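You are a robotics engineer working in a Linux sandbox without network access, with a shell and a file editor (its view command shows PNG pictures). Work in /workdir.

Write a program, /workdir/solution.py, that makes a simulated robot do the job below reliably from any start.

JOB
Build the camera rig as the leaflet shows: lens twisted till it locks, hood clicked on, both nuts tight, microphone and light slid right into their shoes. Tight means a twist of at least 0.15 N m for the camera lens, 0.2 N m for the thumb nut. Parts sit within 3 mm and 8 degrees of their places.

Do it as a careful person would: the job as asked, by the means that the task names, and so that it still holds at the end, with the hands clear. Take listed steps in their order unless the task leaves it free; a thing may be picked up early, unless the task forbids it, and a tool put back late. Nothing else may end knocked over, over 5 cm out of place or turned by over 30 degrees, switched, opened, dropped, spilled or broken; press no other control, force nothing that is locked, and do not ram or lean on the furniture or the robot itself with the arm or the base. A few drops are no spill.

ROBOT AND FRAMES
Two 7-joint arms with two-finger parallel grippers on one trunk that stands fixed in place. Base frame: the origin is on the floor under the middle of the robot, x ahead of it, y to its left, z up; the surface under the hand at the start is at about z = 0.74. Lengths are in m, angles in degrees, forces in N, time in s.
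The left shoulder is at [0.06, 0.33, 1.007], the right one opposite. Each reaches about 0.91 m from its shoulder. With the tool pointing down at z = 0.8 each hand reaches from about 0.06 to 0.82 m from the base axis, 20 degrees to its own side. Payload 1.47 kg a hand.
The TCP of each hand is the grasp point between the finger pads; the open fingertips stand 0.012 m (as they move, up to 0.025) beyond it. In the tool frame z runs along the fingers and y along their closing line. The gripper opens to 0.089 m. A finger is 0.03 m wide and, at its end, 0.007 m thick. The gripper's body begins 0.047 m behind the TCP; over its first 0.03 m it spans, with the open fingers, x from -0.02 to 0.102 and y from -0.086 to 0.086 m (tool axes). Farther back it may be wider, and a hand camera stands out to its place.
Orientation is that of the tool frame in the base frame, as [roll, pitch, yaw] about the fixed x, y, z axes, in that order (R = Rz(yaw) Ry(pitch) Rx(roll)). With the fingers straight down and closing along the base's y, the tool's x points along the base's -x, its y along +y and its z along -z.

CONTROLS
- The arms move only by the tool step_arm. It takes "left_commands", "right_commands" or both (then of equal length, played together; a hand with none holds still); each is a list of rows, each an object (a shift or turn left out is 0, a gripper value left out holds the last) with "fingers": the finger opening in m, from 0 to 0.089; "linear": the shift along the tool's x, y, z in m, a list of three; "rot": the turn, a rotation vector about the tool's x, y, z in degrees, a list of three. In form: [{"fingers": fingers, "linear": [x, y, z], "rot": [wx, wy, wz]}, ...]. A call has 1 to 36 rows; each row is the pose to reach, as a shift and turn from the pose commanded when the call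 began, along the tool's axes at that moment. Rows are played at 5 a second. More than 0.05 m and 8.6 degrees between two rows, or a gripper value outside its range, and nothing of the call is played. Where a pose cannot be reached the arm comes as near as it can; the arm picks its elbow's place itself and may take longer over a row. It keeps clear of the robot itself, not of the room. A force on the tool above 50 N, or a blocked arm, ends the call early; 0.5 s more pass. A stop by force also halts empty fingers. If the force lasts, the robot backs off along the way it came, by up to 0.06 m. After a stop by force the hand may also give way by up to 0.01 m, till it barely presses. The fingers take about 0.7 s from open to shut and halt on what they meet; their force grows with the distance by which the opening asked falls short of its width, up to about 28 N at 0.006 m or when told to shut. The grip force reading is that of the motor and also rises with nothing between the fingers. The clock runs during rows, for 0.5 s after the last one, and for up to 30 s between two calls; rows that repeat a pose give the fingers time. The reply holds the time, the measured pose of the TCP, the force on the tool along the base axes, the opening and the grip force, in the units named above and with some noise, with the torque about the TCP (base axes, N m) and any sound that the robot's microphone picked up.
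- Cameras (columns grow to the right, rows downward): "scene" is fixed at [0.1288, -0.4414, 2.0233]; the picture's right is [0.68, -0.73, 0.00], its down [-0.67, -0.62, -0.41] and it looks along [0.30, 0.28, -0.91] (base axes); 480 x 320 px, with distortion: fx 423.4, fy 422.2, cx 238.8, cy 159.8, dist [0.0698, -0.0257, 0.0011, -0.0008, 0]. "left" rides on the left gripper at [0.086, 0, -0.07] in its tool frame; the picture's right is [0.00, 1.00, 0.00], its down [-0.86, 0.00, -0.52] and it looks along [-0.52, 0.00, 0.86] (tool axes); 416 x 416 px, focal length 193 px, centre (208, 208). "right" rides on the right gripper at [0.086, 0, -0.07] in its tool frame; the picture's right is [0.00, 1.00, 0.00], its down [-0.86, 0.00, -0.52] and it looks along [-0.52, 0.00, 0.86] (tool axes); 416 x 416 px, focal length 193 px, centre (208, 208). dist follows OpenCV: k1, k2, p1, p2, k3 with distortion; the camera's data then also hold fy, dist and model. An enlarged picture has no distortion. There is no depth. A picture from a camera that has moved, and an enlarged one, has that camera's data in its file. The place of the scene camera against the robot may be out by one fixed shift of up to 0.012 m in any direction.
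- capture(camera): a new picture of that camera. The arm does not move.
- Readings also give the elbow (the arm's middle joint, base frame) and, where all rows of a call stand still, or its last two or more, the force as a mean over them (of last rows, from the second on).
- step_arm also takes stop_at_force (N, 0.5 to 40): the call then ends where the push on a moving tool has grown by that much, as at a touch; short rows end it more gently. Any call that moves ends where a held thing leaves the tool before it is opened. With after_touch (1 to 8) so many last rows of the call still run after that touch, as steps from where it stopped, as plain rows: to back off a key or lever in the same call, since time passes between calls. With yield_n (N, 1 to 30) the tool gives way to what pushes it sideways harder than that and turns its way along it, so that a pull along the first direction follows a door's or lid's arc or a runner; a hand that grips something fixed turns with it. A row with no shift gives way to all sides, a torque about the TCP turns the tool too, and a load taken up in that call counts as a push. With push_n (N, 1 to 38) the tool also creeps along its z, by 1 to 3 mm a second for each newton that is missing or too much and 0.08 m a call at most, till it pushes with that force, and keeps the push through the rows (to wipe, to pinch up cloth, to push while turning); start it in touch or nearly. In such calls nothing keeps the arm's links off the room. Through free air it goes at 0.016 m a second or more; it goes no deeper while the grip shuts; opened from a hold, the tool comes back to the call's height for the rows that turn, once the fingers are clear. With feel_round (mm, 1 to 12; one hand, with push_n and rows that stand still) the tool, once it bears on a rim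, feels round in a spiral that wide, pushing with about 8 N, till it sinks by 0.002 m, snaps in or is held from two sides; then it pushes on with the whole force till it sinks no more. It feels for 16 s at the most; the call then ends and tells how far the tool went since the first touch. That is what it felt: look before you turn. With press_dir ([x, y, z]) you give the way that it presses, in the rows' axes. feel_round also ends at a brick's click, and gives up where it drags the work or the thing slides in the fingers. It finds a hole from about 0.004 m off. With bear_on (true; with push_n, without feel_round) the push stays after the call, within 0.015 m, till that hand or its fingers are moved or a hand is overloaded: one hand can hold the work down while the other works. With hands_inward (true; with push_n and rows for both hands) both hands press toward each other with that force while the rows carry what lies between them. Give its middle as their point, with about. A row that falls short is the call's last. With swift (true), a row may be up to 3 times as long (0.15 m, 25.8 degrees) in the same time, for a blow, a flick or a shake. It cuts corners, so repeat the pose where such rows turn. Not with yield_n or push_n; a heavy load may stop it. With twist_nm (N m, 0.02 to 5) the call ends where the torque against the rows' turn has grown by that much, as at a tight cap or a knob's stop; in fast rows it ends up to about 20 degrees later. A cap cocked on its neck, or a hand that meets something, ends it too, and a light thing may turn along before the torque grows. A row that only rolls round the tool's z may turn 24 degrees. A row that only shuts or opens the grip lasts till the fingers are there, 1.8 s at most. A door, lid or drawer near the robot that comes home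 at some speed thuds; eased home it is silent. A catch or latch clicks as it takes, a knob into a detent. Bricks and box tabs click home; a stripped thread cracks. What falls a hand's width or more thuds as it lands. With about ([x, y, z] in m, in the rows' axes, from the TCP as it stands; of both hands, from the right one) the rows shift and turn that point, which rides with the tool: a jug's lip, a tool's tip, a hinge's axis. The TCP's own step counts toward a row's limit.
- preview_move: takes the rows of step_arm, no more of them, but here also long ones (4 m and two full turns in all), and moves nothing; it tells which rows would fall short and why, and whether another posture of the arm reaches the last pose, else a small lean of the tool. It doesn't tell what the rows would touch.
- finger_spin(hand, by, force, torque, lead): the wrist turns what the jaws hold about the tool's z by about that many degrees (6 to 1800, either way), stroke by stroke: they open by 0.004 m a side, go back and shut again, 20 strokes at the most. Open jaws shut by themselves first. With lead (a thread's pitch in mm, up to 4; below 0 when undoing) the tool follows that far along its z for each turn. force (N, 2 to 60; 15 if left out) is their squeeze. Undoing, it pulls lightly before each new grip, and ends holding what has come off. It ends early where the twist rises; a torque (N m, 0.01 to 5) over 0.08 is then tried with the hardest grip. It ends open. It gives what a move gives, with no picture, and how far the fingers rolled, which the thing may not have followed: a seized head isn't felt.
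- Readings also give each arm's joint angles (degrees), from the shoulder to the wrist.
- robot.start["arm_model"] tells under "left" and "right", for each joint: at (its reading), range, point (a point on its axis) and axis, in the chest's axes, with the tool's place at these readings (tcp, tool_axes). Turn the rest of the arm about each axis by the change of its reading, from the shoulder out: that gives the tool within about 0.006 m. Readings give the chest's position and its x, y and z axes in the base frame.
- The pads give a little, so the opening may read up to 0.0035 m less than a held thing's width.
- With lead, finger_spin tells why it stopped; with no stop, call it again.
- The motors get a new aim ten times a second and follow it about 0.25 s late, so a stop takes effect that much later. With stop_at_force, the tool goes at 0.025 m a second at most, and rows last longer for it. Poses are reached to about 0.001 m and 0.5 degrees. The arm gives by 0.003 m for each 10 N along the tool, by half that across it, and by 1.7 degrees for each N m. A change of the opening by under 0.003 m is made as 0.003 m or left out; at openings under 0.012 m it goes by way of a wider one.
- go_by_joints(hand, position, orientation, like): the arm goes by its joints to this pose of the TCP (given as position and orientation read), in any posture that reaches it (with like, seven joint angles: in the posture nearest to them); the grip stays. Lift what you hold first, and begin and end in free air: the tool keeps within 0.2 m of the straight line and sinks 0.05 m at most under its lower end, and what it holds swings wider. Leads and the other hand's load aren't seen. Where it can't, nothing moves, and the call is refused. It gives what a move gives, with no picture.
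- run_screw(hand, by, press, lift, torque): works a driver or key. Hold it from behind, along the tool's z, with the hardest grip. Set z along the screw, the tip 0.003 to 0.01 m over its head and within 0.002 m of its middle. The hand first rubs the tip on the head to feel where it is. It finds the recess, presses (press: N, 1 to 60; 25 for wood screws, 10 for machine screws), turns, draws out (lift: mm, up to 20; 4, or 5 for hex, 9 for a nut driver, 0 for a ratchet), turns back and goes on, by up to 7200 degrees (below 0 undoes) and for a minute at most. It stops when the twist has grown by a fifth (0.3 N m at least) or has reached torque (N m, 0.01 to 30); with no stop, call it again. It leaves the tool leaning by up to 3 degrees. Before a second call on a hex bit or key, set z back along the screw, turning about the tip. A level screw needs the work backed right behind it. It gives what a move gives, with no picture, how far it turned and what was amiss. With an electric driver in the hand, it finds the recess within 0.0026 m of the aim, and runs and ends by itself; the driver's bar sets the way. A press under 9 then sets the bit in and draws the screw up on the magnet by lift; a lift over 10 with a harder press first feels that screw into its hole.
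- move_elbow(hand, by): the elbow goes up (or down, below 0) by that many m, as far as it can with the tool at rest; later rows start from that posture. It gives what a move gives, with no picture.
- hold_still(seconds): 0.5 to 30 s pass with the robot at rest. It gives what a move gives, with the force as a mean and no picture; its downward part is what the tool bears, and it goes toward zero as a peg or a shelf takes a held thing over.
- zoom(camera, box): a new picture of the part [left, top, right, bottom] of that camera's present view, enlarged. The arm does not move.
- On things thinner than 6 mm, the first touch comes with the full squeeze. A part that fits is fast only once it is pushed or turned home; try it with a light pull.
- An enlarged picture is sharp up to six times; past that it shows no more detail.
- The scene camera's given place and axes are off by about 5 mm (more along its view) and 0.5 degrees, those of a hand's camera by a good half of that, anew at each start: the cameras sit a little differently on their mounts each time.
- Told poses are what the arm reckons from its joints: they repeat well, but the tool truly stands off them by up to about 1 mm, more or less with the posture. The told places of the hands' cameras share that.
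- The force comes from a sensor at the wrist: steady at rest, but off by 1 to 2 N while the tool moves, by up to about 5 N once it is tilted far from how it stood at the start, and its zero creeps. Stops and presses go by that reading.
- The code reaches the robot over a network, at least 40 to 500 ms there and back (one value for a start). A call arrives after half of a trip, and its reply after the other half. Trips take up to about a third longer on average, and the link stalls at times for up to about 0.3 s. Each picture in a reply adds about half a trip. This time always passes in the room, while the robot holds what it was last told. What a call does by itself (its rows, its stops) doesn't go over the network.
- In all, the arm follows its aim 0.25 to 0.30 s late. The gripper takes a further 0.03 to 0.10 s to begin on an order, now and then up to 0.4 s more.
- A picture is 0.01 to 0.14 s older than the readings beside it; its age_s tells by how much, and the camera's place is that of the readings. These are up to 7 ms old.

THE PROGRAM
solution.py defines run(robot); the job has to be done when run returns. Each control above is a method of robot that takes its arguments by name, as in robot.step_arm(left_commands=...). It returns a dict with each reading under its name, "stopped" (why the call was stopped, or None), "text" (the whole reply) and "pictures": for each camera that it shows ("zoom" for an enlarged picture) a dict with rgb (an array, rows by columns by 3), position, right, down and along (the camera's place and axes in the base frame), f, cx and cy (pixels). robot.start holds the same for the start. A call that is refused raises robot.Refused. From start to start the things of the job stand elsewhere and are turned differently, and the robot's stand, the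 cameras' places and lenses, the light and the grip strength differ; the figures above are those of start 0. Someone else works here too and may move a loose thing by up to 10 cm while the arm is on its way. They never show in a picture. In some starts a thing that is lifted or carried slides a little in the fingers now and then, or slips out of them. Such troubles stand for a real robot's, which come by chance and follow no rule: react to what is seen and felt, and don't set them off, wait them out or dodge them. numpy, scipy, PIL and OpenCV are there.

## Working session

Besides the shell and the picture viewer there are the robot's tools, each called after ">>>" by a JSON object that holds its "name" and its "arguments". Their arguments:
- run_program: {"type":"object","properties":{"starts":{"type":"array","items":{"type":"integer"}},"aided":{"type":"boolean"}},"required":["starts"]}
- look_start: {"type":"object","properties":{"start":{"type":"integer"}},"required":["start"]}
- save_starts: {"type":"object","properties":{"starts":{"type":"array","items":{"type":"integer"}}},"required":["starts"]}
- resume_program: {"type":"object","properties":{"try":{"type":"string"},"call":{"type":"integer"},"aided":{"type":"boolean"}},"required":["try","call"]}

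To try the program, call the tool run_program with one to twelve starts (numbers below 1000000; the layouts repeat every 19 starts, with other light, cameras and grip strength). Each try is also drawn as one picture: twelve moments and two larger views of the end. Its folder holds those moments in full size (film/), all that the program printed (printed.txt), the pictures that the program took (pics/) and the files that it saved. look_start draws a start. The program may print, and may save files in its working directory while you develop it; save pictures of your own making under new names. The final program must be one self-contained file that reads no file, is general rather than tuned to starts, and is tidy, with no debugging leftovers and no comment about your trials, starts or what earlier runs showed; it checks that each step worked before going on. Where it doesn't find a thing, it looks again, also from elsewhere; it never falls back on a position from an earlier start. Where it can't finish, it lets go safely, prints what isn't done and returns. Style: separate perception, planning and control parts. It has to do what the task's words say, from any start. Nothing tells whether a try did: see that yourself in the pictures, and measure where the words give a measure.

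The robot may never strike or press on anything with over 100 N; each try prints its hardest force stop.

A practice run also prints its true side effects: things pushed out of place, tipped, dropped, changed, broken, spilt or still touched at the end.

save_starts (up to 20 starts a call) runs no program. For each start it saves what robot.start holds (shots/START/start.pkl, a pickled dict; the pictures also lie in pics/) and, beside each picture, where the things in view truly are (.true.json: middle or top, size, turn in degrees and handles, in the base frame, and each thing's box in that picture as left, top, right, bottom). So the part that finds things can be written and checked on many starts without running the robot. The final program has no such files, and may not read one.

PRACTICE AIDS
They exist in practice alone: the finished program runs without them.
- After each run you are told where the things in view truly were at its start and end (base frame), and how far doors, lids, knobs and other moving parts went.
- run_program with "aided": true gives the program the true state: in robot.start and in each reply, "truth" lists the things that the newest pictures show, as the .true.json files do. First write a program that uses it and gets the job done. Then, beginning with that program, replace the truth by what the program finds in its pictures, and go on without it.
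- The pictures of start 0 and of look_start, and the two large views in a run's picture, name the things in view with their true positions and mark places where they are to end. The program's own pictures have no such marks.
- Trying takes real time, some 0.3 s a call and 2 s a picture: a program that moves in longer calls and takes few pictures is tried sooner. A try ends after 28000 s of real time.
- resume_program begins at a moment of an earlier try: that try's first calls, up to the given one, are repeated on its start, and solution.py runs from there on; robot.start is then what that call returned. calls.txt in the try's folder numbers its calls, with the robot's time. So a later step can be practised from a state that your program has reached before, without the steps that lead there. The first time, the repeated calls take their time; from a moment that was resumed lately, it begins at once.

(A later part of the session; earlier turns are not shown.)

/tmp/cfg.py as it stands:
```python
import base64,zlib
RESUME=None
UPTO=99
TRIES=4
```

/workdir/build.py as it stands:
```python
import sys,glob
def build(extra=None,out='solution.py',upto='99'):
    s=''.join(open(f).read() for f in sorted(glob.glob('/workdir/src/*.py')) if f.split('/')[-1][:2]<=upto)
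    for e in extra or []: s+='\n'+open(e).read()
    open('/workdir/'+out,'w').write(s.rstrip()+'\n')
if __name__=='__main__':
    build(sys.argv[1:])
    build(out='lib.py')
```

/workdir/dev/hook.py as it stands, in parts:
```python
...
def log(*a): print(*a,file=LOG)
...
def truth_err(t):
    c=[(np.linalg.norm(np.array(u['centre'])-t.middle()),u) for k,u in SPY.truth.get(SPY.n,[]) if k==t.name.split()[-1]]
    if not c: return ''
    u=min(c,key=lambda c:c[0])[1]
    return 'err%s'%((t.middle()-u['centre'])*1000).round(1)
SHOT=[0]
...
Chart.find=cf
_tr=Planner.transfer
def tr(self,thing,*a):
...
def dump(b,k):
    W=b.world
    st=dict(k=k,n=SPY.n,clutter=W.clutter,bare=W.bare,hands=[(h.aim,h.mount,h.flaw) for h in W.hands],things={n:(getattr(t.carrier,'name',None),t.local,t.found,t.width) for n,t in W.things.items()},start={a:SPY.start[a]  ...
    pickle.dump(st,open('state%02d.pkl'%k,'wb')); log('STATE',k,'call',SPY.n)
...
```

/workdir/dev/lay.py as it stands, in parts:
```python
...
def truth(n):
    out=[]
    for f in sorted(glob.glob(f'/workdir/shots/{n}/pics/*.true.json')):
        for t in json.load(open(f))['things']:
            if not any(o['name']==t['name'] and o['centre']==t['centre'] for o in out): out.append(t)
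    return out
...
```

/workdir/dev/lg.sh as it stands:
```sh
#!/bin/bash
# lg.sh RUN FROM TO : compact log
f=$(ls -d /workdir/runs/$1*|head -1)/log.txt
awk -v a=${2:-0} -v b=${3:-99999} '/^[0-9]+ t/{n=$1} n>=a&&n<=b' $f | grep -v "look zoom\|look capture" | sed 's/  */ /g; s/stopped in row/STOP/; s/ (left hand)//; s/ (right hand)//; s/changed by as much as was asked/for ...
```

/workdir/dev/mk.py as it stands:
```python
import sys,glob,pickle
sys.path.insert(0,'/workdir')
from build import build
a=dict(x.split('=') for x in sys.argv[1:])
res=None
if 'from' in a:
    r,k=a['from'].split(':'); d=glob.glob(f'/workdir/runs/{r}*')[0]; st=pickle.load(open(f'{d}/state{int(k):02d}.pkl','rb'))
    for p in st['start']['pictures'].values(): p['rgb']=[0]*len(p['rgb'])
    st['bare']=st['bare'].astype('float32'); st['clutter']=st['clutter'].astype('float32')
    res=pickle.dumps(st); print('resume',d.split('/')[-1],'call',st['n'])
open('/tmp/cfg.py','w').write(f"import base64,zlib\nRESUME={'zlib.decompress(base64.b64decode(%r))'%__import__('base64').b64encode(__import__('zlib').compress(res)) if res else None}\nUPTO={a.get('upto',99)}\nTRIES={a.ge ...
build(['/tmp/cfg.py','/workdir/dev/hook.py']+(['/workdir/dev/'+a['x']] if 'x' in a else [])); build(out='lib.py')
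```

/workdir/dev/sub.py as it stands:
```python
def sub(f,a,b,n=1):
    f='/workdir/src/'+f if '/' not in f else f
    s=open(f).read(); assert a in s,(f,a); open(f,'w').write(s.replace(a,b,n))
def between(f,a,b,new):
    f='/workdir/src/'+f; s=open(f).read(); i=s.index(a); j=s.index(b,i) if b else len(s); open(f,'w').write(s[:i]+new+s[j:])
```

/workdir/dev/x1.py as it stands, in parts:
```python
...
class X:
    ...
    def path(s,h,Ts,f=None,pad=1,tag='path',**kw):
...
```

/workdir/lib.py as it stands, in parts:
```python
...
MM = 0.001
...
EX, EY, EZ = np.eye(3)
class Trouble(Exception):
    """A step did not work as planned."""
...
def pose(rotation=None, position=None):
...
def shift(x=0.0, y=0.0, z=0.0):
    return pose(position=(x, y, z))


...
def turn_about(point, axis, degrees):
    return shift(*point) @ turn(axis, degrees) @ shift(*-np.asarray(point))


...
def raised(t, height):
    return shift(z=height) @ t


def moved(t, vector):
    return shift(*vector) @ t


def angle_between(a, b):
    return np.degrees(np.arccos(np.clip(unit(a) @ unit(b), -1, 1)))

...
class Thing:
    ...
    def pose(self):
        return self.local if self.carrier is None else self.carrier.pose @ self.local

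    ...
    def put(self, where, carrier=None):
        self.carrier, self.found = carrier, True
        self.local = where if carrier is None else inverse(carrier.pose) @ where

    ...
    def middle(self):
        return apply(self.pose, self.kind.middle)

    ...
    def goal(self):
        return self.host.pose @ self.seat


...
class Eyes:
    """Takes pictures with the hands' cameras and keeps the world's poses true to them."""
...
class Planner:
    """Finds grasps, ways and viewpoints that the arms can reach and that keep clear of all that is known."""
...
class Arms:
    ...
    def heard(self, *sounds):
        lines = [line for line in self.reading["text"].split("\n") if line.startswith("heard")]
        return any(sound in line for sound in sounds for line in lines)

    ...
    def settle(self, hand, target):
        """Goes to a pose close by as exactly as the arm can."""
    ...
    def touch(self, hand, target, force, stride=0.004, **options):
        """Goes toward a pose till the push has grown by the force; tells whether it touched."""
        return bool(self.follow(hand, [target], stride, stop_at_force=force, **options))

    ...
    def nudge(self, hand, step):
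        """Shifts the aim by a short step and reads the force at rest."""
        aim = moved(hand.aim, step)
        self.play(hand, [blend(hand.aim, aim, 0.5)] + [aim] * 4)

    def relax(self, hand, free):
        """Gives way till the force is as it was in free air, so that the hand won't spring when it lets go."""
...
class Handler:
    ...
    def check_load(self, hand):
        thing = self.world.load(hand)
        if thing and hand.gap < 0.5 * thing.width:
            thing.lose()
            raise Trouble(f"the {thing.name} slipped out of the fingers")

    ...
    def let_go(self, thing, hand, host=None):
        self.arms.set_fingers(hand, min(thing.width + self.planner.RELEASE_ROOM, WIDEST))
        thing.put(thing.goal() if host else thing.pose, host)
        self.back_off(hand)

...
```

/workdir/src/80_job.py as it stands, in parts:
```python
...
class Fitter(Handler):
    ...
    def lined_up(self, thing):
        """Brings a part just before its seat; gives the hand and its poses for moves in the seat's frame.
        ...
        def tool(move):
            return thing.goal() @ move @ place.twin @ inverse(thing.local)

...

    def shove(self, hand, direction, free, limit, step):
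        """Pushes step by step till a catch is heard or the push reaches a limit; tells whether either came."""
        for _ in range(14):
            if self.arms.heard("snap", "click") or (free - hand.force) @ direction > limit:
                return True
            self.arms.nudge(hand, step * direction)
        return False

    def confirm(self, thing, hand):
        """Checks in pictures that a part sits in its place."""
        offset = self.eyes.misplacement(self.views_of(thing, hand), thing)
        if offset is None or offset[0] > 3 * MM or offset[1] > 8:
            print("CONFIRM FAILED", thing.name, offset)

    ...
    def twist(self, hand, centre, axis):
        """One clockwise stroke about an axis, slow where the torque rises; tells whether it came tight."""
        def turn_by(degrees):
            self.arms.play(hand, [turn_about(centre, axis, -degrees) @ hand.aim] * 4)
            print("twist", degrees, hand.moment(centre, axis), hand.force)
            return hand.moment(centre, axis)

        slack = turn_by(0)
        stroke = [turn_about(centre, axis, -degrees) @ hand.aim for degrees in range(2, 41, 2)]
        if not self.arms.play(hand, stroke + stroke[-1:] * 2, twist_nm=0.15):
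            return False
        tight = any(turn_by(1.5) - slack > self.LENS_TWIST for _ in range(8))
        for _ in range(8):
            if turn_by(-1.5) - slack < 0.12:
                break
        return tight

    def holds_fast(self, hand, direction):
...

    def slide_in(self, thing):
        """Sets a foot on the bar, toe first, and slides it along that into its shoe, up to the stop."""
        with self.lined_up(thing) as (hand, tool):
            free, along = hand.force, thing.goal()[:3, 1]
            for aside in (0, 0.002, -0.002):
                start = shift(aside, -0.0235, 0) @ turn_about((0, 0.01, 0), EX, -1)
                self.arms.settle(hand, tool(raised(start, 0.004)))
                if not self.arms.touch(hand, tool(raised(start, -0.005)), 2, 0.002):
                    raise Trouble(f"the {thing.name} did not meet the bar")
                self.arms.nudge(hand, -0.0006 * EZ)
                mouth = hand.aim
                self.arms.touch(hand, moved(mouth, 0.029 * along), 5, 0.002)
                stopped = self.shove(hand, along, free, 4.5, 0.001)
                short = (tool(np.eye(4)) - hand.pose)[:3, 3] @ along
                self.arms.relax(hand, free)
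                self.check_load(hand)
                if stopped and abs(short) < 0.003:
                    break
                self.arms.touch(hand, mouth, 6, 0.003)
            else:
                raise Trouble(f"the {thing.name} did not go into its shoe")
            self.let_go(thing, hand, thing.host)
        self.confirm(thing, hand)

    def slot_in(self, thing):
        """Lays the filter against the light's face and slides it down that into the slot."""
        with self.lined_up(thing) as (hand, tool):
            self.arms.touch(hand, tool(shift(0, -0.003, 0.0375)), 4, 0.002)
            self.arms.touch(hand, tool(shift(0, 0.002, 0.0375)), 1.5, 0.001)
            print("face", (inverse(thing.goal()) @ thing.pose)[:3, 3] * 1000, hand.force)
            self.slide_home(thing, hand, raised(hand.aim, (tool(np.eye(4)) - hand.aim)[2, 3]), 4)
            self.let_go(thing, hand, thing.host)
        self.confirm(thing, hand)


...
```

```bash
cd /workdir && python3 - <<'E'
import sys; sys.path.insert(0,'dev')
from sub import *
between('80_job.py','    def shove(self,','    def confirm(self','''    def shove(self, hand, direction, free, limit, step):
        """Pushes step by step, giving way sideways, till a catch is heard or the push reaches a limit."""
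        for _ in range(20):
            load = hand.force - free
            if self.arms.heard("snap", "click") or -load @ direction > limit:
                break
            self.arms.nudge(hand, step * direction + 0.2 * MM * (load - (load @ direction) * direction))

''')
between('80_job.py','    def slide_in(self','    def slot_in(self','''    def slide_in(self, thing):
        """Sets a foot on the bar, toe first, and slides it along that into its shoe, up to the stop.

        If it won't enter, it is left standing on the bar, which sets it straight for the next try.
        """
        with self.lined_up(thing) as (hand, tool):
            free, along = hand.force, thing.goal()[:3, 1]
            for aside in (0.0015, -0.0015, 0)[::-1]:
                start = shift(aside, -0.0235, 0) @ turn_about((0, 0.01, 0), EX, -1)
                self.arms.settle(hand, tool(raised(start, 0.004)))
                if not self.arms.touch(hand, tool(raised(start, -0.005)), 2, 0.002):
                    raise Trouble(f"the {thing.name} did not meet the bar")
                self.arms.nudge(hand, -0.0006 * EZ)
                mouth = hand.aim
                self.arms.touch(hand, moved(mouth, 0.029 * along), 5, 0.002)
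                self.shove(hand, along, free, 4.5, 0.0015)
                short = (tool(np.eye(4)) - hand.pose)[:3, 3] @ along
                self.arms.relax(hand, free)
                self.check_load(hand)
                if abs(short) < 0.003:
                    break
                self.arms.touch(hand, mouth, 6, 0.003)
            else:
                self.arms.touch(hand, tool(shift(0, -0.0225, 0)), 6, 0.002)
                self.let_go(thing, hand)
                thing.put(thing.goal() @ shift(0, -0.0225, 0))
                raise Trouble(f"the {thing.name} did not go into its shoe")
            self.let_go(thing, hand, thing.host)
        self.confirm(thing, hand)

'''.replace('(0.0015, -0.0015, 0)[::-1]','(0, 0.0015, -0.0015)'))
sub('dev/hook.py',"""    return 'err%s'%((t.middle()-u['centre'])*1000).round(1)""","""    b=angle_between(t.pose[:3,2],EZ)
    return 'err%s'%((t.middle()-u['centre'])*1000).round(1)+(' TILT %.0f true %s'%(b,u.get('tilt')) if abs(b-u.get('tilt',b))>2.5 else '')""")
sub('dev/hook.py',"_tr=Planner.transfer","""_se=Eyes.search
def se(self,chart,things,rests=None):
    W=SPY.W
    if SPY.n>60:
        os.makedirs('fit',exist_ok=True)
        tru=[u for n in sorted(SPY.truth) if n>SPY.n-26 for u in SPY.truth[n]]
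        pickle.dump(dict(name='search',thing=things[0].name if things else 'base',views=[(cv2.imencode('.png',v.rgb)[1],v.told,v.f,v.centre,v.hand.name) for v in chart.views],grippers=[[(at) for _,at in v.grippers] for v in chart.views],
            hands=[(h.pose,h.gap,h.mount,h.flaw) for h in W.hands],things={n:(getattr(t.carrier,'name',None),t.local,t.found,t.width) for n,t in W.things.items()},truth=tru,clutter=W.clutter,bare=W.bare),open('fit/%03d_search.pkl'%SPY.n,'wb'))
        for t in things: log('       truly',t.name,[(u['centre'],u['yaw'],u.get('tilt')) for k,u in tru if k==t.name.split()[-1]][-2:])
    return _se(self,chart,things,rests)
Eyes.search=se
_tr=Planner.transfer""")
E
python3 dev/mk.py tries=4 && python3 -c "import solution"; W=170 dev/lg.sh 038_start1 118 218 | grep "twist\|face\|pull\|mispl\|click\|shove"
```

```text
 misplacement camera moved 0.5 mm 0.2 deg [np.float64(0.69), np.float64(1.7), np.float64(0.8)] err[0.8 0.5 0.3]
137 t290 cpu3.0 twist_on>lined_up>glide l [ 514.2 -109.7 794.3] F[ 0.2 -0.4 -2. ] g53.7 
138 t292 twist_on>lined_up>touch {'saf': 4} l [ 533.5 -110.5 793.9] F[ 0.1 -0.3 -2. ] g53.7 
141 t296 cpu2.3 twist_on>lined_up>settle l [ 533.7 -110.5 794.9] F[ 0.1 -0.5 -2.1] g53.7 
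142 t298 twist_on>lined_up>settle l [ 533.8 -110.2 794.2] F[ 0.1 -0.4 -1.7] g53.7 
143 t299 twist_on>lined_up>settle l [ 533.4 -110.6 794.7] F[ 0.4 -0.3 -1.9] g53.7 
144 t300 twist_on>tap_in>settle l [ 534.5 -110.5 794.2] F[ 0. -0.3 -2.1] g53.7 
145 t302 twist_on>tap_in>settle l [ 534.4 -110.3 794.7] F[ 0.2 -0.6 -1.8] g53.7 
146 t303 twist_on>tap_in>settle l [ 534.4 -110.7 794.7] F[ 0. -0.5 -1.9] g53.7 
147 t306 twist_on>tap_in>touch {'saf': 2.5} l [ 541.8 -109.9 794.9] F[-0.1 -0.6 -1.5] g53.7 STOP 10: force 
## face [-0.29 -0.01 0.83] [-0.1 -0.6 -1.5]
148 t307 twist_on>twist>turn_by l [ 541.7 -109.7 795. ] F[-0.13 -0.48 -2.58] g53.7 
## twist 0 -0.052132812400913775 [-0.13 -0.48 -2.58]
149 t312 twist_on>twist {'twist_nm': 0.15} l [ 541.9 -114.5 793.1] F[-0.29 -0.79 -2.29] g53.7 
150 t314 twist_on>holds_fast>nudge l [ 541. -114. 793.3] F[ 4.78 -2.85 -4.6 ] g53.7 
## pull 5.096781003320668 [ 4.78 -2.85 -4.6 ]
151 t316 twist_on>holds_fast>nudge l [ 541.8 -114.6 793.1] F[-0.53 0.04 -2.82] g53.7 
152 t318 twist_on>set_fingers l [ 541.9 -114.7 793.3] F[ 0.19 -0.32 -1.42] g63.9 
153 t320 twist_on>glide l [ 541.2 -109.8 794.9] F[ 0.1 -0.5 -0.5] g63.9 
154 t322 twist_on>set_fingers l [ 540.8 -109.9 794.8] F[-1.65 0.14 -0.22] g54.1 
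155 t324 twist_on>twist>turn_by l [ 540.8 -109.9 794.8] F[-2.34 0.39 -0.14] g54.1 
## twist 0 -0.044997622470984086 [-2.34 0.39 -0.14]
156 t328 twist_on>twist {'twist_nm': 0.15} l [ 541.1 -113.4 793.9] F[-0.6 -0.6 -0.6] g54.1 STOP 14: the torque grew by the amount asked 
157 t330 twist><genexpr>>turn_by l [ 541. -113.5 793.8] F[-0.49 0.03 -0.57] g54.1 
## twist 1.5 0.0582796372505026 [-0.49 0.03 -0.57]
158 t331 twist><genexpr>>turn_by l [ 541. -113.7 793.6] F[-0.19 -0.12 -0.56] g54.1 
## twist 1.5 0.027372048433086955 [-0.19 -0.12 -0.56]
159 t333 twist><genexpr>>turn_by l [ 541. -114.3 793.6] F[-0.19 -0.09 -0.72] g54.1 
## twist 1.5 0.0264132090627859 [-0.19 -0.09 -0.72]
160 t334 twist><genexpr>>turn_by l [ 540.9 -114.5 793.4] F[-0.13 0.08 -0.67] g54.1 
## twist 1.5 0.05780528568408179 [-0.13 0.08 -0.67]
161 t336 twist><genexpr>>turn_by l [ 540.9 -114.7 793.3] F[ 0.2 -0.27 -0.5 ] g54.1 
## twist 1.5 0.06650209210104331 [ 0.2 -0.27 -0.5 ]
162 t338 twist><genexpr>>turn_by l [ 540.9 -114.8 793.4] F[-0.07 0.01 -0.58] g54.1 
## twist 1.5 0.19911329956574667 [-0.07 0.01 -0.58]
163 t340 twist><genexpr>>turn_by l [ 540.8 -115.3 794.4] F[-0.85 0.04 2.08] g54.1 
## twist 1.5 0.3214064028452662 [-0.85 0.04 2.08]
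164 t341 twist_on>twist>turn_by l [ 540.9 -114.6 793.4] F[-0.57 -0.29 0.13] g54.1 
## twist -1.5 0.1990969931805624 [-0.57 -0.29 0.13]
165 t343 twist_on>twist>turn_by l [ 540.9 -114.2 793.2] F[ 0.1 -0.56 -0.68] g54.1 
## twist -1.5 -0.23622551936821984 [ 0.1 -0.56 -0.68]
166 t344 twist_on>let_go>set_fingers l [ 540.9 -114.1 793.2] F[ 0.22 -0.41 -0.8 ] g62.9 
 misplacement lens moved 0.2 mm 0.1 deg [np.float64(0.82), np.float64(0.4), np.float64(0.4)] err[-0.4 -0.4 0.9]
188 t395 cpu1.7 click_on>lined_up>glide l [ 481.3 -114.1 792.8] F[ 0.3 -0.3 -0.8] g56.1 
189 t397 click_on>lined_up>touch {'saf': 4} l [ 499.2 -114.6 793.4] F[ 0.5 -0.4 -1.2] g56.1 
192 t401 cpu1.7 click_on>lined_up>settle l [ 499.1 -114.6 793.4] F[ 0.4 -0.2 -1.3] g56.1 
193 t402 click_on>lined_up>settle l [ 499.6 -113.3 793.1] F[ 0.5 -0.3 -1.1] g56.1 
194 t403 click_on>lined_up>settle l [ 498.9 -114.6 792.3] F[ 0.4 -0.3 -0.9] g56.1 
202 t423 cpu1.6 click_on>settle l [ 500.3 -114. 793.2] F[ 0.3 -0.4 -0.8] g56.1 
203 t424 click_on>slide_home>touch {'saf': 5} l [ 506.6 -113.8 792.6] F[ 0. -0.2 -1.1] g56.1 STOP 4: force 
204 t426 click_on>shove>nudge l [ 506.9 -114. 792.7] F[-4.68 1.49 -1.2 ] g56.1 
205 t428 click_on>shove>nudge l [ 507. -114.2 792.4] F[-9.13 3.26 0.29] g56.1 
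206 t430 click_on>shove>nudge l [ 508. -114.9 792.4] F[-13.37 4.02 1.82] g56.1 
207 t432 click_on>shove>nudge l [ 509.5 -115.3 791.8] F[-15.03 4.16 2.34] g56.1 
208 t434 click_on>shove>nudge l [ 512.4 -115.5 792.2] F[-17.07 5.08 2.44] g56.1 ['heard: snap']
209 t436 click_on>relax>nudge l [ 511. -113.5 793. ] F[-1.69 -2.64 -4.75] g56.1 
210 t438 click_on>relax>nudge l [ 510.8 -113.7 792.2] F[-1.82 -1.32 -2.87] g56.1 
211 t439 click_on>relax>nudge l [ 510.8 -113.7 792. ] F[-2.49 -0.7 -1.05] g56.1 
212 t441 click_on>relax>nudge l [ 510.7 -113.7 792. ] F[-0.49 -1.86 -1.33] g56.1 
213 t443 click_on>let_go>set_fingers l [ 510.4 -112.6 791.9] F[ 0.39 -0.46 -0.82] g65.3 
217 t451 click_on>steadied>rise r [ 599.5 -173.8 1000.7] F[ 0.1 -0.3 -0.4] g53.7 
 misplacement hood moved 0.4 mm 0.1 deg [np.float64(0.87), np.float64(0.5), np.float64(0.2)] err[-0.2 -0.9 1.1]
```

```bash
cd /workdir && python3 - <<'E'
import sys; sys.path.insert(0,'dev')
from sub import *
sub('80_job.py','''        tight = any(turn_by(1.5) - slack > self.LENS_TWIST for _ in range(8))
        for _ in range(8):
            if turn_by(-1.5) - slack < 0.12:
                break
        return tight
''','''        return any(turn_by(1.5) - slack > self.LENS_TWIST for _ in range(10))
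''')
E
python3 dev/mk.py tries=4 && python3 -c "import solution"
```

```text
(no output)
```

>>> {"name": "run_program", "arguments": {"starts": [2,3,4,6,8,9,10,11,12,13,14,15], "aided": true}}

```text
start 2: the program ran to its end; ended at 886 s after 463 calls; force stops 0; side effects: none; picture: runs/039_start2/film.png
truly, at the start (base frame, m): rig base middle [0.6, -0.029, 0.793], turned 88.0 degrees; video camera middle [0.417, 0.074, 0.765], turned -174.0 degrees; battery pack middle [0.477, -0.161, 0.765], turned 2.0 degrees; top bar middle [0.747, -0.1, 0.762], turned -91.0 degrees; wooden grip middle [0.35, 0.155, 0.777], turned 114.0 degrees; wooden grip middle [0.459, 0.164, 0.777], turned 64.0 degrees; shotgun microphone middle [0.373, 0.242, 0.758], turned 6.0 degrees; video light middle [0.5, -0.214, 0.77], turned 17.0 degrees; amber filter middle [0.577, -0.246, 0.774], turned -98.0 degrees; camera lens middle [0.398, -0.024, 0.764], turned 0.0 degrees; lens hood middle [0.377, -0.228, 0.751], turned 44.0 degrees; thumb nut middle [0.543, 0.177, 0.747], turned -97.0 degrees; thumb nut middle [0.6, 0.153, 0.747], turned -100.0 degrees; large sail middle [0.455, -0.358, 0.784], turned -90.0 degrees; large sail middle [0.455, -0.413, 0.784], turned -90.0 degrees; filter block middle [0.576, -0.246, 0.749], turned -98.0 degrees
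truly, at the end (base frame, m): rig base middle [0.609, -0.03, 0.793], turned -93.0 degrees; video camera middle [0.589, -0.028, 0.787], turned -93.0 degrees; battery pack middle [0.642, -0.031, 0.778], turned -93.0 degrees; top bar middle [0.592, -0.03, 0.835], turned -93.0 degrees; wooden grip middle [0.586, -0.137, 0.79], turned 111.0 degrees; wooden grip middle [0.597, 0.078, 0.79], turned 74.0 degrees; shotgun microphone middle [0.373, 0.242, 0.758], turned 6.0 degrees; video light middle [0.5, -0.214, 0.77], turned 17.0 degrees; amber filter middle [0.577, -0.246, 0.774], turned -98.0 degrees; camera lens middle [0.545, -0.026, 0.786], turned 87.0 degrees; lens hood middle [0.516, -0.025, 0.786], turned -93.0 degrees; thumb nut middle [0.744, 0.02, 0.752], turned -156.0 degrees; thumb nut middle [0.6, 0.153, 0.747], turned -100.0 degrees; large sail middle [0.455, -0.413, 0.784], turned -90.0 degrees; large sail middle [0.455, -0.468, 0.784], turned -90.0 degrees; large sail middle [0.455, -0.358, 0.784], turned -90.0 degrees
lost []
battery: it slipped
left nut: it slipped
left nut: the left nut did not come tight
left nut: the left nut is not where it was
left nut: there is no place to set the left nut down
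GAVE UP the left nut could not be dealt with
real 1456 cpu 152

start 3: the program ran to its end; ended at 1230 s after 508 calls; force stops 0; side effects: none; picture: runs/039_start3/film.png
truly, at the start (base frame, m): rig base middle [0.633, -0.102, 0.793], turned -89.0 degrees; video camera middle [0.433, -0.026, 0.765], turned -86.0 degrees; battery pack middle [0.358, -0.105, 0.765], turned 98.0 degrees; top bar middle [0.746, -0.085, 0.762], turned -92.0 degrees; wooden grip middle [0.52, -0.055, 0.777], turned -128.0 degrees; wooden grip middle [0.518, -0.166, 0.777], turned -87.0 degrees; shotgun microphone middle [0.42, 0.099, 0.758], turned -31.0 degrees; video light middle [0.533, -0.321, 0.77], turned -65.0 degrees; amber filter middle [0.667, -0.344, 0.774], turned -114.0 degrees; camera lens middle [0.439, -0.146, 0.764], turned -6.0 degrees; lens hood middle [0.418, -0.27, 0.751], turned 27.0 degrees; thumb nut middle [0.56, 0.088, 0.747], turned -96.0 degrees; thumb nut middle [0.505, 0.146, 0.747], turned 156.0 degrees; large sail middle [0.455, -0.458, 0.784], turned -90.0 degrees; filter block middle [0.666, -0.344, 0.749], turned -114.0 degrees; large sail middle [0.455, -0.513, 0.784], turned -90.0 degrees
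truly, at the end (base frame, m): rig base middle [0.638, -0.104, 0.793], turned -90.0 degrees; video camera middle [0.617, -0.104, 0.787], turned -90.0 degrees; battery pack middle [0.67, -0.104, 0.778], turned 90.0 degrees; top bar middle [0.62, -0.104, 0.835], turned -90.0 degrees; wooden grip middle [0.62, -0.213, 0.79], turned -127.0 degrees; wooden grip middle [0.62, 0.004, 0.79], turned -88.0 degrees; shotgun microphone middle [0.627, -0.057, 0.854], turned -90.0 degrees; video light middle [0.631, -0.153, 0.866], turned -89.0 degrees; amber filter middle [0.625, -0.153, 0.883], turned -89.0 degrees; camera lens middle [0.573, -0.104, 0.786], turned 90.0 degrees; lens hood middle [0.544, -0.104, 0.786], turned -90.0 degrees; thumb nut middle [0.62, -0.212, 0.843], turned -117.0 degrees; thumb nut middle [0.62, 0.004, 0.843], turned 98.0 degrees; bar rest middle [0.746, -0.085, 0.747], turned -92.0 degrees; filter block middle [0.666, -0.344, 0.749], turned -114.0 degrees; rig leaflet middle [0.914, -0.095, 0.873], turned -91.0 degrees
lost []
real 1977 cpu 201

start 4: the program ran to its end; ended at 1311 s after 494 calls; force stops 0; side effects: none; picture: runs/039_start4/film.png
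truly, at the start (base frame, m): rig base middle [0.619, -0.126, 0.793], turned -87.0 degrees; video camera middle [0.429, -0.019, 0.765], turned -95.0 degrees; battery pack middle [0.749, -0.334, 0.765], turned -171.0 degrees; top bar middle [0.746, -0.141, 0.762], turned -86.0 degrees; wooden grip middle [0.735, 0.022, 0.777], turned 18.0 degrees; wooden grip middle [0.61, 0.093, 0.777], turned 129.0 degrees; shotgun microphone middle [0.394, 0.1, 0.758], turned 55.0 degrees; video light middle [0.503, -0.356, 0.77], turned 155.0 degrees; amber filter middle [0.616, -0.333, 0.774], turned -88.0 degrees; camera lens middle [0.478, -0.134, 0.764], turned -102.0 degrees; lens hood middle [0.407, -0.236, 0.751], turned -88.0 degrees; thumb nut middle [0.508, 0.059, 0.747], turned -25.0 degrees; thumb nut middle [0.525, 0.109, 0.747], turned -175.0 degrees; large sail middle [0.455, -0.458, 0.784], turned -90.0 degrees; filter block middle [0.615, -0.333, 0.749], turned -88.0 degrees; large sail middle [0.455, -0.513, 0.784], turned -90.0 degrees
truly, at the end (base frame, m): rig base middle [0.624, -0.129, 0.793], turned -88.0 degrees; video camera middle [0.603, -0.129, 0.787], turned -88.0 degrees; battery pack middle [0.656, -0.127, 0.778], turned -88.0 degrees; top bar middle [0.606, -0.13, 0.835], turned -88.0 degrees; wooden grip middle [0.611, -0.237, 0.79], turned 19.0 degrees; wooden grip middle [0.602, -0.022, 0.79], turned 161.0 degrees; shotgun microphone middle [0.612, -0.082, 0.854], turned -88.0 degrees; video light middle [0.619, -0.178, 0.866], turned -87.0 degrees; amber filter middle [0.613, -0.178, 0.883], turned -87.0 degrees; camera lens middle [0.559, -0.131, 0.786], turned 92.0 degrees; lens hood middle [0.531, -0.132, 0.786], turned 91.0 degrees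; thumb nut middle [0.611, -0.237, 0.843], turned 161.0 degrees; thumb nut middle [0.602, -0.022, 0.843], turned 167.0 degrees; bar rest middle [0.746, -0.141, 0.747], turned -86.0 degrees; filter block middle [0.615, -0.333, 0.749], turned -88.0 degrees; large sail middle [0.455, -0.458, 0.784], turned -90.0 degrees
lost []
filter: it slipped
real 2025 cpu 187

start 6: the program ran to its end; ended at 791 s after 354 calls; force stops 0; side effects: none; picture: runs/039_start6/film.png
truly, at the start (base frame, m): rig base middle [0.681, -0.04, 0.793], turned -92.0 degrees; video camera middle [0.512, 0.035, 0.765], turned 153.0 degrees; battery pack middle [0.412, -0.228, 0.765], turned -108.0 degrees; top bar middle [0.795, -0.034, 0.762], turned -95.0 degrees; wooden grip middle [0.584, -0.059, 0.777], turned 115.0 degrees; wooden grip middle [0.778, 0.134, 0.777], turned -165.0 degrees; shotgun microphone middle [0.432, 0.177, 0.758], turned -78.0 degrees; video light middle [0.585, -0.301, 0.77], turned -65.0 degrees; amber filter middle [0.696, -0.315, 0.774], turned -102.0 degrees; camera lens middle [0.49, -0.084, 0.764], turned -87.0 degrees; lens hood middle [0.562, -0.17, 0.751], turned -38.0 degrees; thumb nut middle [0.679, 0.182, 0.747], turned -78.0 degrees; thumb nut middle [0.544, 0.15, 0.747], turned 52.0 degrees; large sail middle [0.505, -0.409, 0.784], turned -90.0 degrees
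truly, at the end (base frame, m): rig base middle [0.681, -0.04, 0.793], turned -92.0 degrees; video camera middle [0.66, -0.04, 0.787], turned -92.0 degrees; battery pack middle [0.713, -0.042, 0.778], turned -92.0 degrees; top bar middle [0.795, -0.034, 0.762], turned -95.0 degrees; wooden grip middle [0.438, -0.003, 0.777], turned 115.0 degrees; wooden grip middle [0.778, 0.134, 0.777], turned -165.0 degrees; shotgun microphone middle [0.432, 0.177, 0.758], turned -78.0 degrees; video light middle [0.585, -0.301, 0.77], turned -65.0 degrees; amber filter middle [0.696, -0.315, 0.774], turned -102.0 degrees; camera lens middle [0.464, -0.09, 0.764], turned -113.0 degrees; lens hood middle [0.562, -0.17, 0.751], turned -38.0 degrees; thumb nut middle [0.679, 0.182, 0.747], turned -78.0 degrees; thumb nut middle [0.544, 0.15, 0.747], turned 52.0 degrees; large sail middle [0.505, -0.409, 0.784], turned -90.0 degrees; large sail middle [0.505, -0.464, 0.784], turned -90.0 degrees; large sail middle [0.505, -0.519, 0.784], turned -90.0 degrees
lost []
lens: there is no way to bring the lens to its place
lens: there is no way to bring the lens to its place
lens: there is no way to bring the lens to its place
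lens: it slipped
GAVE UP the lens could not be dealt with
real 1119 cpu 167

start 8: the program ran to its end; ended at 1268 s after 514 calls; force stops 0; side effects: none; picture: runs/039_start8/film.png
truly, at the start (base frame, m): rig base middle [0.621, -0.105, 0.793], turned -95.0 degrees; video camera middle [0.438, -0.024, 0.765], turned -4.0 degrees; battery pack middle [0.44, -0.34, 0.765], turned -45.0 degrees; top bar middle [0.739, -0.078, 0.762], turned -91.0 degrees; wooden grip middle [0.663, 0.106, 0.777], turned -86.0 degrees; wooden grip middle [0.562, 0.17, 0.777], turned -131.0 degrees; shotgun microphone middle [0.404, 0.062, 0.758], turned 85.0 degrees; video light middle [0.515, -0.375, 0.77], turned 97.0 degrees; amber filter middle [0.676, -0.369, 0.774], turned -121.0 degrees; camera lens middle [0.494, -0.135, 0.764], turned -159.0 degrees; lens hood middle [0.408, -0.216, 0.751], turned -83.0 degrees; thumb nut middle [0.496, 0.057, 0.747], turned -144.0 degrees; thumb nut middle [0.469, 0.137, 0.747], turned -91.0 degrees; large sail middle [0.455, -0.458, 0.784], turned -90.0 degrees; large sail middle [0.455, -0.513, 0.784], turned -90.0 degrees; long mast middle [0.62, -0.465, 0.813], turned -90.0 degrees
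truly, at the end (base frame, m): rig base middle [0.626, -0.104, 0.793], turned -94.0 degrees; video camera middle [0.605, -0.103, 0.787], turned -94.0 degrees; battery pack middle [0.658, -0.106, 0.778], turned -94.0 degrees; top bar middle [0.608, -0.102, 0.835], turned -94.0 degrees; wooden grip middle [0.6, -0.211, 0.79], turned -180.0 degrees; wooden grip middle [0.616, 0.005, 0.79], turned -106.0 degrees; shotgun microphone middle [0.619, -0.055, 0.854], turned -94.0 degrees; video light middle [0.616, -0.151, 0.866], turned -94.0 degrees; amber filter middle [0.61, -0.15, 0.883], turned 86.0 degrees; camera lens middle [0.561, -0.1, 0.786], turned 86.0 degrees; lens hood middle [0.533, -0.097, 0.786], turned -94.0 degrees; thumb nut middle [0.6, -0.211, 0.843], turned -170.0 degrees; thumb nut middle [0.616, 0.005, 0.843], turned -116.0 degrees; bar rest middle [0.739, -0.078, 0.747], turned -91.0 degrees; rig leaflet middle [0.9, -0.145, 0.873], turned -85.0 degrees; filter block middle [0.675, -0.368, 0.749], turned -121.0 degrees
lost []
lens: the lens is not where it was
real 2150 cpu 200

start 9: the program ran to its end; ended at 1574 s after 665 calls; force stops 0; side effects: none; picture: runs/039_start9/film.png
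truly, at the start (base frame, m): rig base middle [0.618, -0.232, 0.793], turned 88.0 degrees; video camera middle [0.449, -0.096, 0.765], turned -11.0 degrees; battery pack middle [0.4, -0.431, 0.765], turned 20.0 degrees; top bar middle [0.731, -0.151, 0.762], turned -90.0 degrees; wooden grip middle [0.662, -0.042, 0.777], turned -57.0 degrees; wooden grip middle [0.422, -0.018, 0.777], turned 97.0 degrees; shotgun microphone middle [0.36, 0.028, 0.758], turned -158.0 degrees; video light middle [0.552, -0.407, 0.77], turned 165.0 degrees; amber filter middle [0.634, -0.474, 0.774], turned -81.0 degrees; camera lens middle [0.452, -0.267, 0.764], turned 10.0 degrees; lens hood middle [0.372, -0.316, 0.751], turned 10.0 degrees; thumb nut middle [0.559, -0.012, 0.747], turned -56.0 degrees; thumb nut middle [0.482, 0.054, 0.747], turned 65.0 degrees; large sail middle [0.455, -0.559, 0.784], turned -90.0 degrees; large sail middle [0.455, -0.614, 0.784], turned -90.0 degrees; long mast middle [0.62, -0.565, 0.813], turned -90.0 degrees
truly, at the end (base frame, m): rig base middle [0.622, -0.236, 0.793], turned -95.0 degrees; video camera middle [0.602, -0.234, 0.787], turned -96.0 degrees; battery pack middle [0.654, -0.239, 0.778], turned 84.0 degrees; top bar middle [0.605, -0.234, 0.835], turned -96.0 degrees; wooden grip middle [0.595, -0.342, 0.79], turned -4.0 degrees; wooden grip middle [0.615, -0.127, 0.79], turned 91.0 degrees; shotgun microphone middle [0.617, -0.187, 0.854], turned -95.0 degrees; video light middle [0.611, -0.283, 0.866], turned -96.0 degrees; amber filter middle [0.605, -0.283, 0.883], turned -96.0 degrees; camera lens middle [0.558, -0.229, 0.786], turned -96.0 degrees; lens hood middle [0.53, -0.227, 0.786], turned -96.0 degrees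; thumb nut middle [0.594, -0.342, 0.843], turned -94.0 degrees; thumb nut middle [0.615, -0.127, 0.843], turned 25.0 degrees; bar rest middle [0.731, -0.151, 0.747], turned -90.0 degrees; filter block middle [0.633, -0.474, 0.749], turned -81.0 degrees; rig leaflet middle [0.896, -0.273, 0.873], turned -93.0 degrees
lost []
microphone: the microphone did not go into its shoe
microphone: the microphone did not go into its shoe
real 2393 cpu 221

start 10: the program ran to its end; ended at 1190 s after 473 calls; force stops 0; side effects: none; picture: runs/039_start10/film.png
truly, at the start (base frame, m): rig base middle [0.618, -0.06, 0.793], turned -90.0 degrees; video camera middle [0.407, 0.026, 0.765], turned -69.0 degrees; battery pack middle [0.709, -0.299, 0.765], turned -64.0 degrees; top bar middle [0.745, -0.036, 0.762], turned -82.0 degrees; wooden grip middle [0.599, 0.132, 0.777], turned 130.0 degrees; wooden grip middle [0.725, 0.174, 0.777], turned 81.0 degrees; shotgun microphone middle [0.43, 0.186, 0.758], turned 5.0 degrees; video light middle [0.526, -0.237, 0.77], turned -84.0 degrees; amber filter middle [0.631, -0.31, 0.774], turned -76.0 degrees; camera lens middle [0.47, -0.142, 0.764], turned -113.0 degrees; lens hood middle [0.396, -0.236, 0.751], turned 74.0 degrees; thumb nut middle [0.497, 0.037, 0.747], turned -13.0 degrees; thumb nut middle [0.498, 0.112, 0.747], turned -119.0 degrees; large sail middle [0.455, -0.408, 0.784], turned -90.0 degrees; large sail middle [0.455, -0.463, 0.784], turned -90.0 degrees; long mast middle [0.62, -0.415, 0.813], turned -90.0 degrees
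truly, at the end (base frame, m): rig base middle [0.622, -0.059, 0.793], turned -90.0 degrees; video camera middle [0.601, -0.06, 0.787], turned -90.0 degrees; battery pack middle [0.654, -0.059, 0.778], turned -90.0 degrees; top bar middle [0.604, -0.059, 0.835], turned -90.0 degrees; wooden grip middle [0.605, -0.167, 0.79], turned 71.0 degrees; wooden grip middle [0.604, 0.049, 0.79], turned -8.0 degrees; shotgun microphone middle [0.611, -0.011, 0.854], turned -90.0 degrees; video light middle [0.615, -0.107, 0.866], turned -89.0 degrees; amber filter middle [0.609, -0.107, 0.883], turned -89.0 degrees; camera lens middle [0.557, -0.06, 0.786], turned 90.0 degrees; lens hood middle [0.529, -0.06, 0.786], turned 90.0 degrees; thumb nut middle [0.605, -0.167, 0.843], turned -3.0 degrees; thumb nut middle [0.604, 0.049, 0.843], turned -133.0 degrees; bar rest middle [0.746, -0.036, 0.747], turned -82.0 degrees; filter block middle [0.63, -0.31, 0.749], turned -75.0 degrees; rig leaflet middle [0.903, -0.034, 0.873], turned -91.0 degrees
lost []
real 1916 cpu 180

start 11: the program ran to its end; ended at 1462 s after 604 calls; force stops 0; side effects: none; picture: runs/039_start11/film.png
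truly, at the start (base frame, m): rig base middle [0.678, -0.219, 0.793], turned -91.0 degrees; video camera middle [0.477, -0.108, 0.765], turned -77.0 degrees; battery pack middle [0.778, -0.425, 0.765], turned -21.0 degrees; top bar middle [0.785, -0.213, 0.762], turned -95.0 degrees; wooden grip middle [0.572, -0.131, 0.777], turned -20.0 degrees; wooden grip middle [0.55, -0.23, 0.777], turned 12.0 degrees; shotgun microphone middle [0.455, 0.014, 0.758], turned 138.0 degrees; video light middle [0.48, -0.419, 0.77], turned -148.0 degrees; amber filter middle [0.688, -0.458, 0.774], turned -126.0 degrees; camera lens middle [0.449, -0.231, 0.764], turned 115.0 degrees; lens hood middle [0.492, -0.334, 0.751], turned 168.0 degrees; thumb nut middle [0.69, 0.017, 0.747], turned -115.0 degrees; thumb nut middle [0.627, 0.012, 0.747], turned 86.0 degrees; large sail middle [0.505, -0.558, 0.784], turned -90.0 degrees; large sail middle [0.505, -0.613, 0.784], turned -90.0 degrees; filter block middle [0.688, -0.458, 0.749], turned -126.0 degrees
truly, at the end (base frame, m): rig base middle [0.681, -0.22, 0.793], turned -92.0 degrees; video camera middle [0.661, -0.219, 0.787], turned -92.0 degrees; battery pack middle [0.713, -0.222, 0.778], turned 88.0 degrees; top bar middle [0.664, -0.219, 0.835], turned -92.0 degrees; wooden grip middle [0.661, -0.328, 0.79], turned -51.0 degrees; wooden grip middle [0.667, -0.112, 0.79], turned -43.0 degrees; shotgun microphone middle [0.673, -0.172, 0.854], turned -92.0 degrees; video light middle [0.673, -0.268, 0.866], turned -92.0 degrees; amber filter middle [0.667, -0.268, 0.883], turned -92.0 degrees; camera lens middle [0.617, -0.218, 0.786], turned 88.0 degrees; lens hood middle [0.588, -0.217, 0.786], turned 88.0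 degrees; thumb nut middle [0.667, -0.112, 0.843], turned -137.0 degrees; thumb nut middle [0.66, -0.328, 0.843], turned 1.0 degrees; bar rest middle [0.785, -0.213, 0.747], turned -95.0 degrees; filter block middle [0.688, -0.458, 0.749], turned -126.0 degrees; rig leaflet middle [0.948, -0.174, 0.873], turned -87.0 degrees
lost []
battery: it slipped
battery: the battery lies otherwise than planned
right nut: it slipped
real 2158 cpu 218

start 12: the program ran to its end; ended at 1329 s after 538 calls; force stops 0; side effects: none; picture: runs/039_start12/film.png
truly, at the start (base frame, m): rig base middle [0.576, -0.008, 0.793], turned -81.0 degrees; video camera middle [0.434, 0.069, 0.765], turned -86.0 degrees; battery pack middle [0.446, -0.282, 0.765], turned -175.0 degrees; top bar middle [0.723, 0.122, 0.762], turned -88.0 degrees; wooden grip middle [0.362, 0.134, 0.777], turned 81.0 degrees; wooden grip middle [0.552, 0.209, 0.777], turned 87.0 degrees; shotgun microphone middle [0.411, 0.248, 0.758], turned 97.0 degrees; video light middle [0.495, -0.207, 0.77], turned -52.0 degrees; amber filter middle [0.578, -0.21, 0.774], turned -66.0 degrees; camera lens middle [0.426, -0.047, 0.764], turned -110.0 degrees; lens hood middle [0.37, -0.176, 0.751], turned -75.0 degrees; thumb nut middle [0.606, 0.208, 0.747], turned 113.0 degrees; thumb nut middle [0.59, 0.257, 0.747], turned 93.0 degrees; filter block middle [0.577, -0.21, 0.749], turned -66.0 degrees; large sail middle [0.455, -0.358, 0.784], turned -90.0 degrees; long mast middle [0.62, -0.365, 0.813], turned -90.0 degrees
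truly, at the end (base frame, m): rig base middle [0.582, -0.011, 0.793], turned -83.0 degrees; video camera middle [0.562, -0.013, 0.787], turned -84.0 degrees; battery pack middle [0.614, -0.008, 0.778], turned 97.0 degrees; top bar middle [0.565, -0.013, 0.835], turned -84.0 degrees; wooden grip middle [0.578, -0.12, 0.79], turned 79.0 degrees; wooden grip middle [0.553, 0.095, 0.79], turned 91.0 degrees; shotgun microphone middle [0.567, 0.035, 0.854], turned -83.0 degrees; video light middle [0.581, -0.06, 0.866], turned -85.0 degrees; amber filter middle [0.575, -0.061, 0.883], turned -85.0 degrees; camera lens middle [0.518, -0.018, 0.786], turned 96.0 degrees; lens hood middle [0.49, -0.021, 0.786], turned -84.0 degrees; thumb nut middle [0.577, -0.12, 0.843], turned 69.0 degrees; thumb nut middle [0.552, 0.094, 0.843], turned 81.0 degrees; filter block middle [0.578, -0.21, 0.749], turned -69.0 degrees; bar rest middle [0.723, 0.122, 0.747], turned -88.0 degrees; rig leaflet middle [0.888, -0.022, 0.873], turned -93.0 degrees
lost []
battery: it slipped
real 2139 cpu 169

start 13: the program ran to its end; ended at 1483 s after 647 calls; force stops 0; side effects: none; picture: runs/039_start13/film.png
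truly, at the start (base frame, m): rig base middle [0.668, -0.11, 0.793], turned -90.0 degrees; video camera middle [0.442, -0.019, 0.765], turned -91.0 degrees; battery pack middle [0.766, -0.238, 0.765], turned 104.0 degrees; top bar middle [0.791, -0.048, 0.762], turned -87.0 degrees; wooden grip middle [0.714, 0.129, 0.777], turned 78.0 degrees; wooden grip middle [0.566, 0.019, 0.777], turned -65.0 degrees; shotgun microphone middle [0.488, 0.081, 0.758], turned -75.0 degrees; video light middle [0.561, -0.282, 0.77], turned -52.0 degrees; amber filter middle [0.726, -0.358, 0.774], turned -79.0 degrees; camera lens middle [0.532, -0.12, 0.764], turned 50.0 degrees; lens hood middle [0.438, -0.212, 0.751], turned 11.0 degrees; thumb nut middle [0.656, 0.057, 0.747], turned -2.0 degrees; thumb nut middle [0.597, 0.134, 0.747], turned 96.0 degrees; large sail middle [0.505, -0.458, 0.784], turned -90.0 degrees; large sail middle [0.505, -0.513, 0.784], turned -90.0 degrees
truly, at the end (base frame, m): rig base middle [0.671, -0.11, 0.793], turned -91.0 degrees; video camera middle [0.65, -0.11, 0.787], turned -91.0 degrees; battery pack middle [0.703, -0.111, 0.778], turned -91.0 degrees; top bar middle [0.654, -0.111, 0.835], turned -91.0 degrees; wooden grip middle [0.655, -0.002, 0.79], turned 81.0 degrees; wooden grip middle [0.652, -0.218, 0.79], turned -97.0 degrees; shotgun microphone middle [0.662, -0.063, 0.854], turned -91.0 degrees; video light middle [0.476, -0.061, 0.752], turned -90.0 degrees; amber filter middle [0.726, -0.358, 0.774], turned -79.0 degrees; camera lens middle [0.606, -0.109, 0.786], turned 89.0 degrees; lens hood middle [0.577, -0.108, 0.786], turned -91.0 degrees; thumb nut middle [0.651, -0.218, 0.843], turned -67.0 degrees; thumb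 nut middle [0.655, -0.002, 0.843], turned 76.0 degrees; large sail middle [0.505, -0.458, 0.784], turned -90.0 degrees; large sail middle [0.505, -0.513, 0.784], turned -90.0 degrees; sail stand middle [0.505, -0.515, 0.775], turned -90.0 degrees
lost []
right nut: the right nut is not where it was
light: the light did not go into its shoe
light: the light is not where it was
light: the light was not found
light: the light was not found
GAVE UP the light could not be dealt with
real 2243 cpu 210

start 14: the program ran to its end; ended at 1299 s after 536 calls; force stops 0; side effects: none; picture: runs/039_start14/film.png
truly, at the start (base frame, m): rig base middle [0.618, -0.102, 0.793], turned -93.0 degrees; video camera middle [0.415, -0.021, 0.765], turned -145.0 degrees; battery pack middle [0.398, -0.295, 0.765], turned 38.0 degrees; top bar middle [0.737, -0.137, 0.762], turned -98.0 degrees; wooden grip middle [0.467, 0.082, 0.777], turned 89.0 degrees; wooden grip middle [0.713, 0.103, 0.777], turned 124.0 degrees; shotgun microphone middle [0.368, 0.101, 0.758], turned 8.0 degrees; video light middle [0.476, -0.309, 0.77], turned 61.0 degrees; amber filter middle [0.727, -0.331, 0.774], turned -115.0 degrees; camera lens middle [0.364, -0.138, 0.764], turned -96.0 degrees; lens hood middle [0.498, -0.134, 0.751], turned -86.0 degrees; thumb nut middle [0.591, 0.068, 0.747], turned 123.0 degrees; thumb nut middle [0.468, 0.157, 0.747], turned -123.0 degrees; large sail middle [0.455, -0.458, 0.784], turned -90.0 degrees; large sail middle [0.455, -0.513, 0.784], turned -90.0 degrees; long mast middle [0.62, -0.465, 0.813], turned -90.0 degrees
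truly, at the end (base frame, m): rig base middle [0.621, -0.108, 0.793], turned -93.0 degrees; video camera middle [0.601, -0.107, 0.787], turned -94.0 degrees; battery pack middle [0.653, -0.11, 0.778], turned 87.0 degrees; top bar middle [0.603, -0.107, 0.835], turned -93.0 degrees; wooden grip middle [0.597, -0.215, 0.79], turned 85.0 degrees; wooden grip middle [0.611, 0.0, 0.79], turned 152.0 degrees; shotgun microphone middle [0.614, -0.06, 0.854], turned -93.0 degrees; video light middle [0.611, -0.155, 0.866], turned -94.0 degrees; amber filter middle [0.605, -0.154, 0.883], turned -94.0 degrees; camera lens middle [0.557, -0.104, 0.786], turned 86.0 degrees; lens hood middle [0.528, -0.102, 0.786], turned -94.0 degrees; thumb nut middle [0.597, -0.215, 0.843], turned -140.0 degrees; thumb nut middle [0.61, 0.0, 0.843], turned -170.0 degrees; bar rest middle [0.737, -0.137, 0.747], turned -98.0 degrees; filter block middle [0.727, -0.331, 0.749], turned -115.0 degrees; rig leaflet middle [0.895, -0.077, 0.873], turned -91.0 degrees
lost []
real 2122 cpu 175

start 15: the program ran to its end; ended at 1204 s after 470 calls; force stops 0; side effects: none; picture: runs/039_start15/film.png
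truly, at the start (base frame, m): rig base middle [0.622, -0.112, 0.793], turned -91.0 degrees; video camera middle [0.426, -0.021, 0.765], turned -47.0 degrees; battery pack middle [0.558, -0.442, 0.765], turned -69.0 degrees; top bar middle [0.741, -0.068, 0.762], turned -96.0 degrees; wooden grip middle [0.412, 0.157, 0.777], turned 176.0 degrees; wooden grip middle [0.607, 0.084, 0.777], turned -108.0 degrees; shotgun microphone middle [0.408, 0.085, 0.758], turned -83.0 degrees; video light middle [0.486, -0.283, 0.77], turned -107.0 degrees; amber filter middle [0.585, -0.321, 0.774], turned -102.0 degrees; camera lens middle [0.4, -0.131, 0.764], turned -98.0 degrees; lens hood middle [0.408, -0.33, 0.751], turned -151.0 degrees; thumb nut middle [0.544, 0.099, 0.747], turned -8.0 degrees; thumb nut middle [0.592, 0.15, 0.747], turned -163.0 degrees; large sail middle [0.455, -0.458, 0.784], turned -90.0 degrees; filter block middle [0.584, -0.321, 0.749], turned -102.0 degrees; large sail middle [0.455, -0.513, 0.784], turned -90.0 degrees
truly, at the end (base frame, m): rig base middle [0.626, -0.113, 0.793], turned -91.0 degrees; video camera middle [0.605, -0.112, 0.787], turned -91.0 degrees; battery pack middle [0.658, -0.114, 0.778], turned 88.0 degrees; top bar middle [0.608, -0.112, 0.835], turned -91.0 degrees; wooden grip middle [0.611, -0.005, 0.79], turned 175.0 degrees; wooden grip middle [0.606, -0.22, 0.79], turned -49.0 degrees; shotgun microphone middle [0.616, -0.065, 0.854], turned -91.0 degrees; video light middle [0.617, -0.161, 0.866], turned -92.0 degrees; amber filter middle [0.611, -0.161, 0.883], turned -92.0 degrees; camera lens middle [0.561, -0.111, 0.786], turned 89.0 degrees; lens hood middle [0.532, -0.11, 0.786], turned 89.0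 degrees; thumb nut middle [0.606, -0.221, 0.843], turned -30.0 degrees; thumb nut middle [0.611, -0.005, 0.843], turned 159.0 degrees; filter block middle [0.584, -0.321, 0.749], turned -102.0 degrees; bar rest middle [0.741, -0.068, 0.747], turned -96.0 degrees; rig leaflet middle [0.914, -0.071, 0.873], turned -90.0 degrees
lost []
real 1988 cpu 166
```

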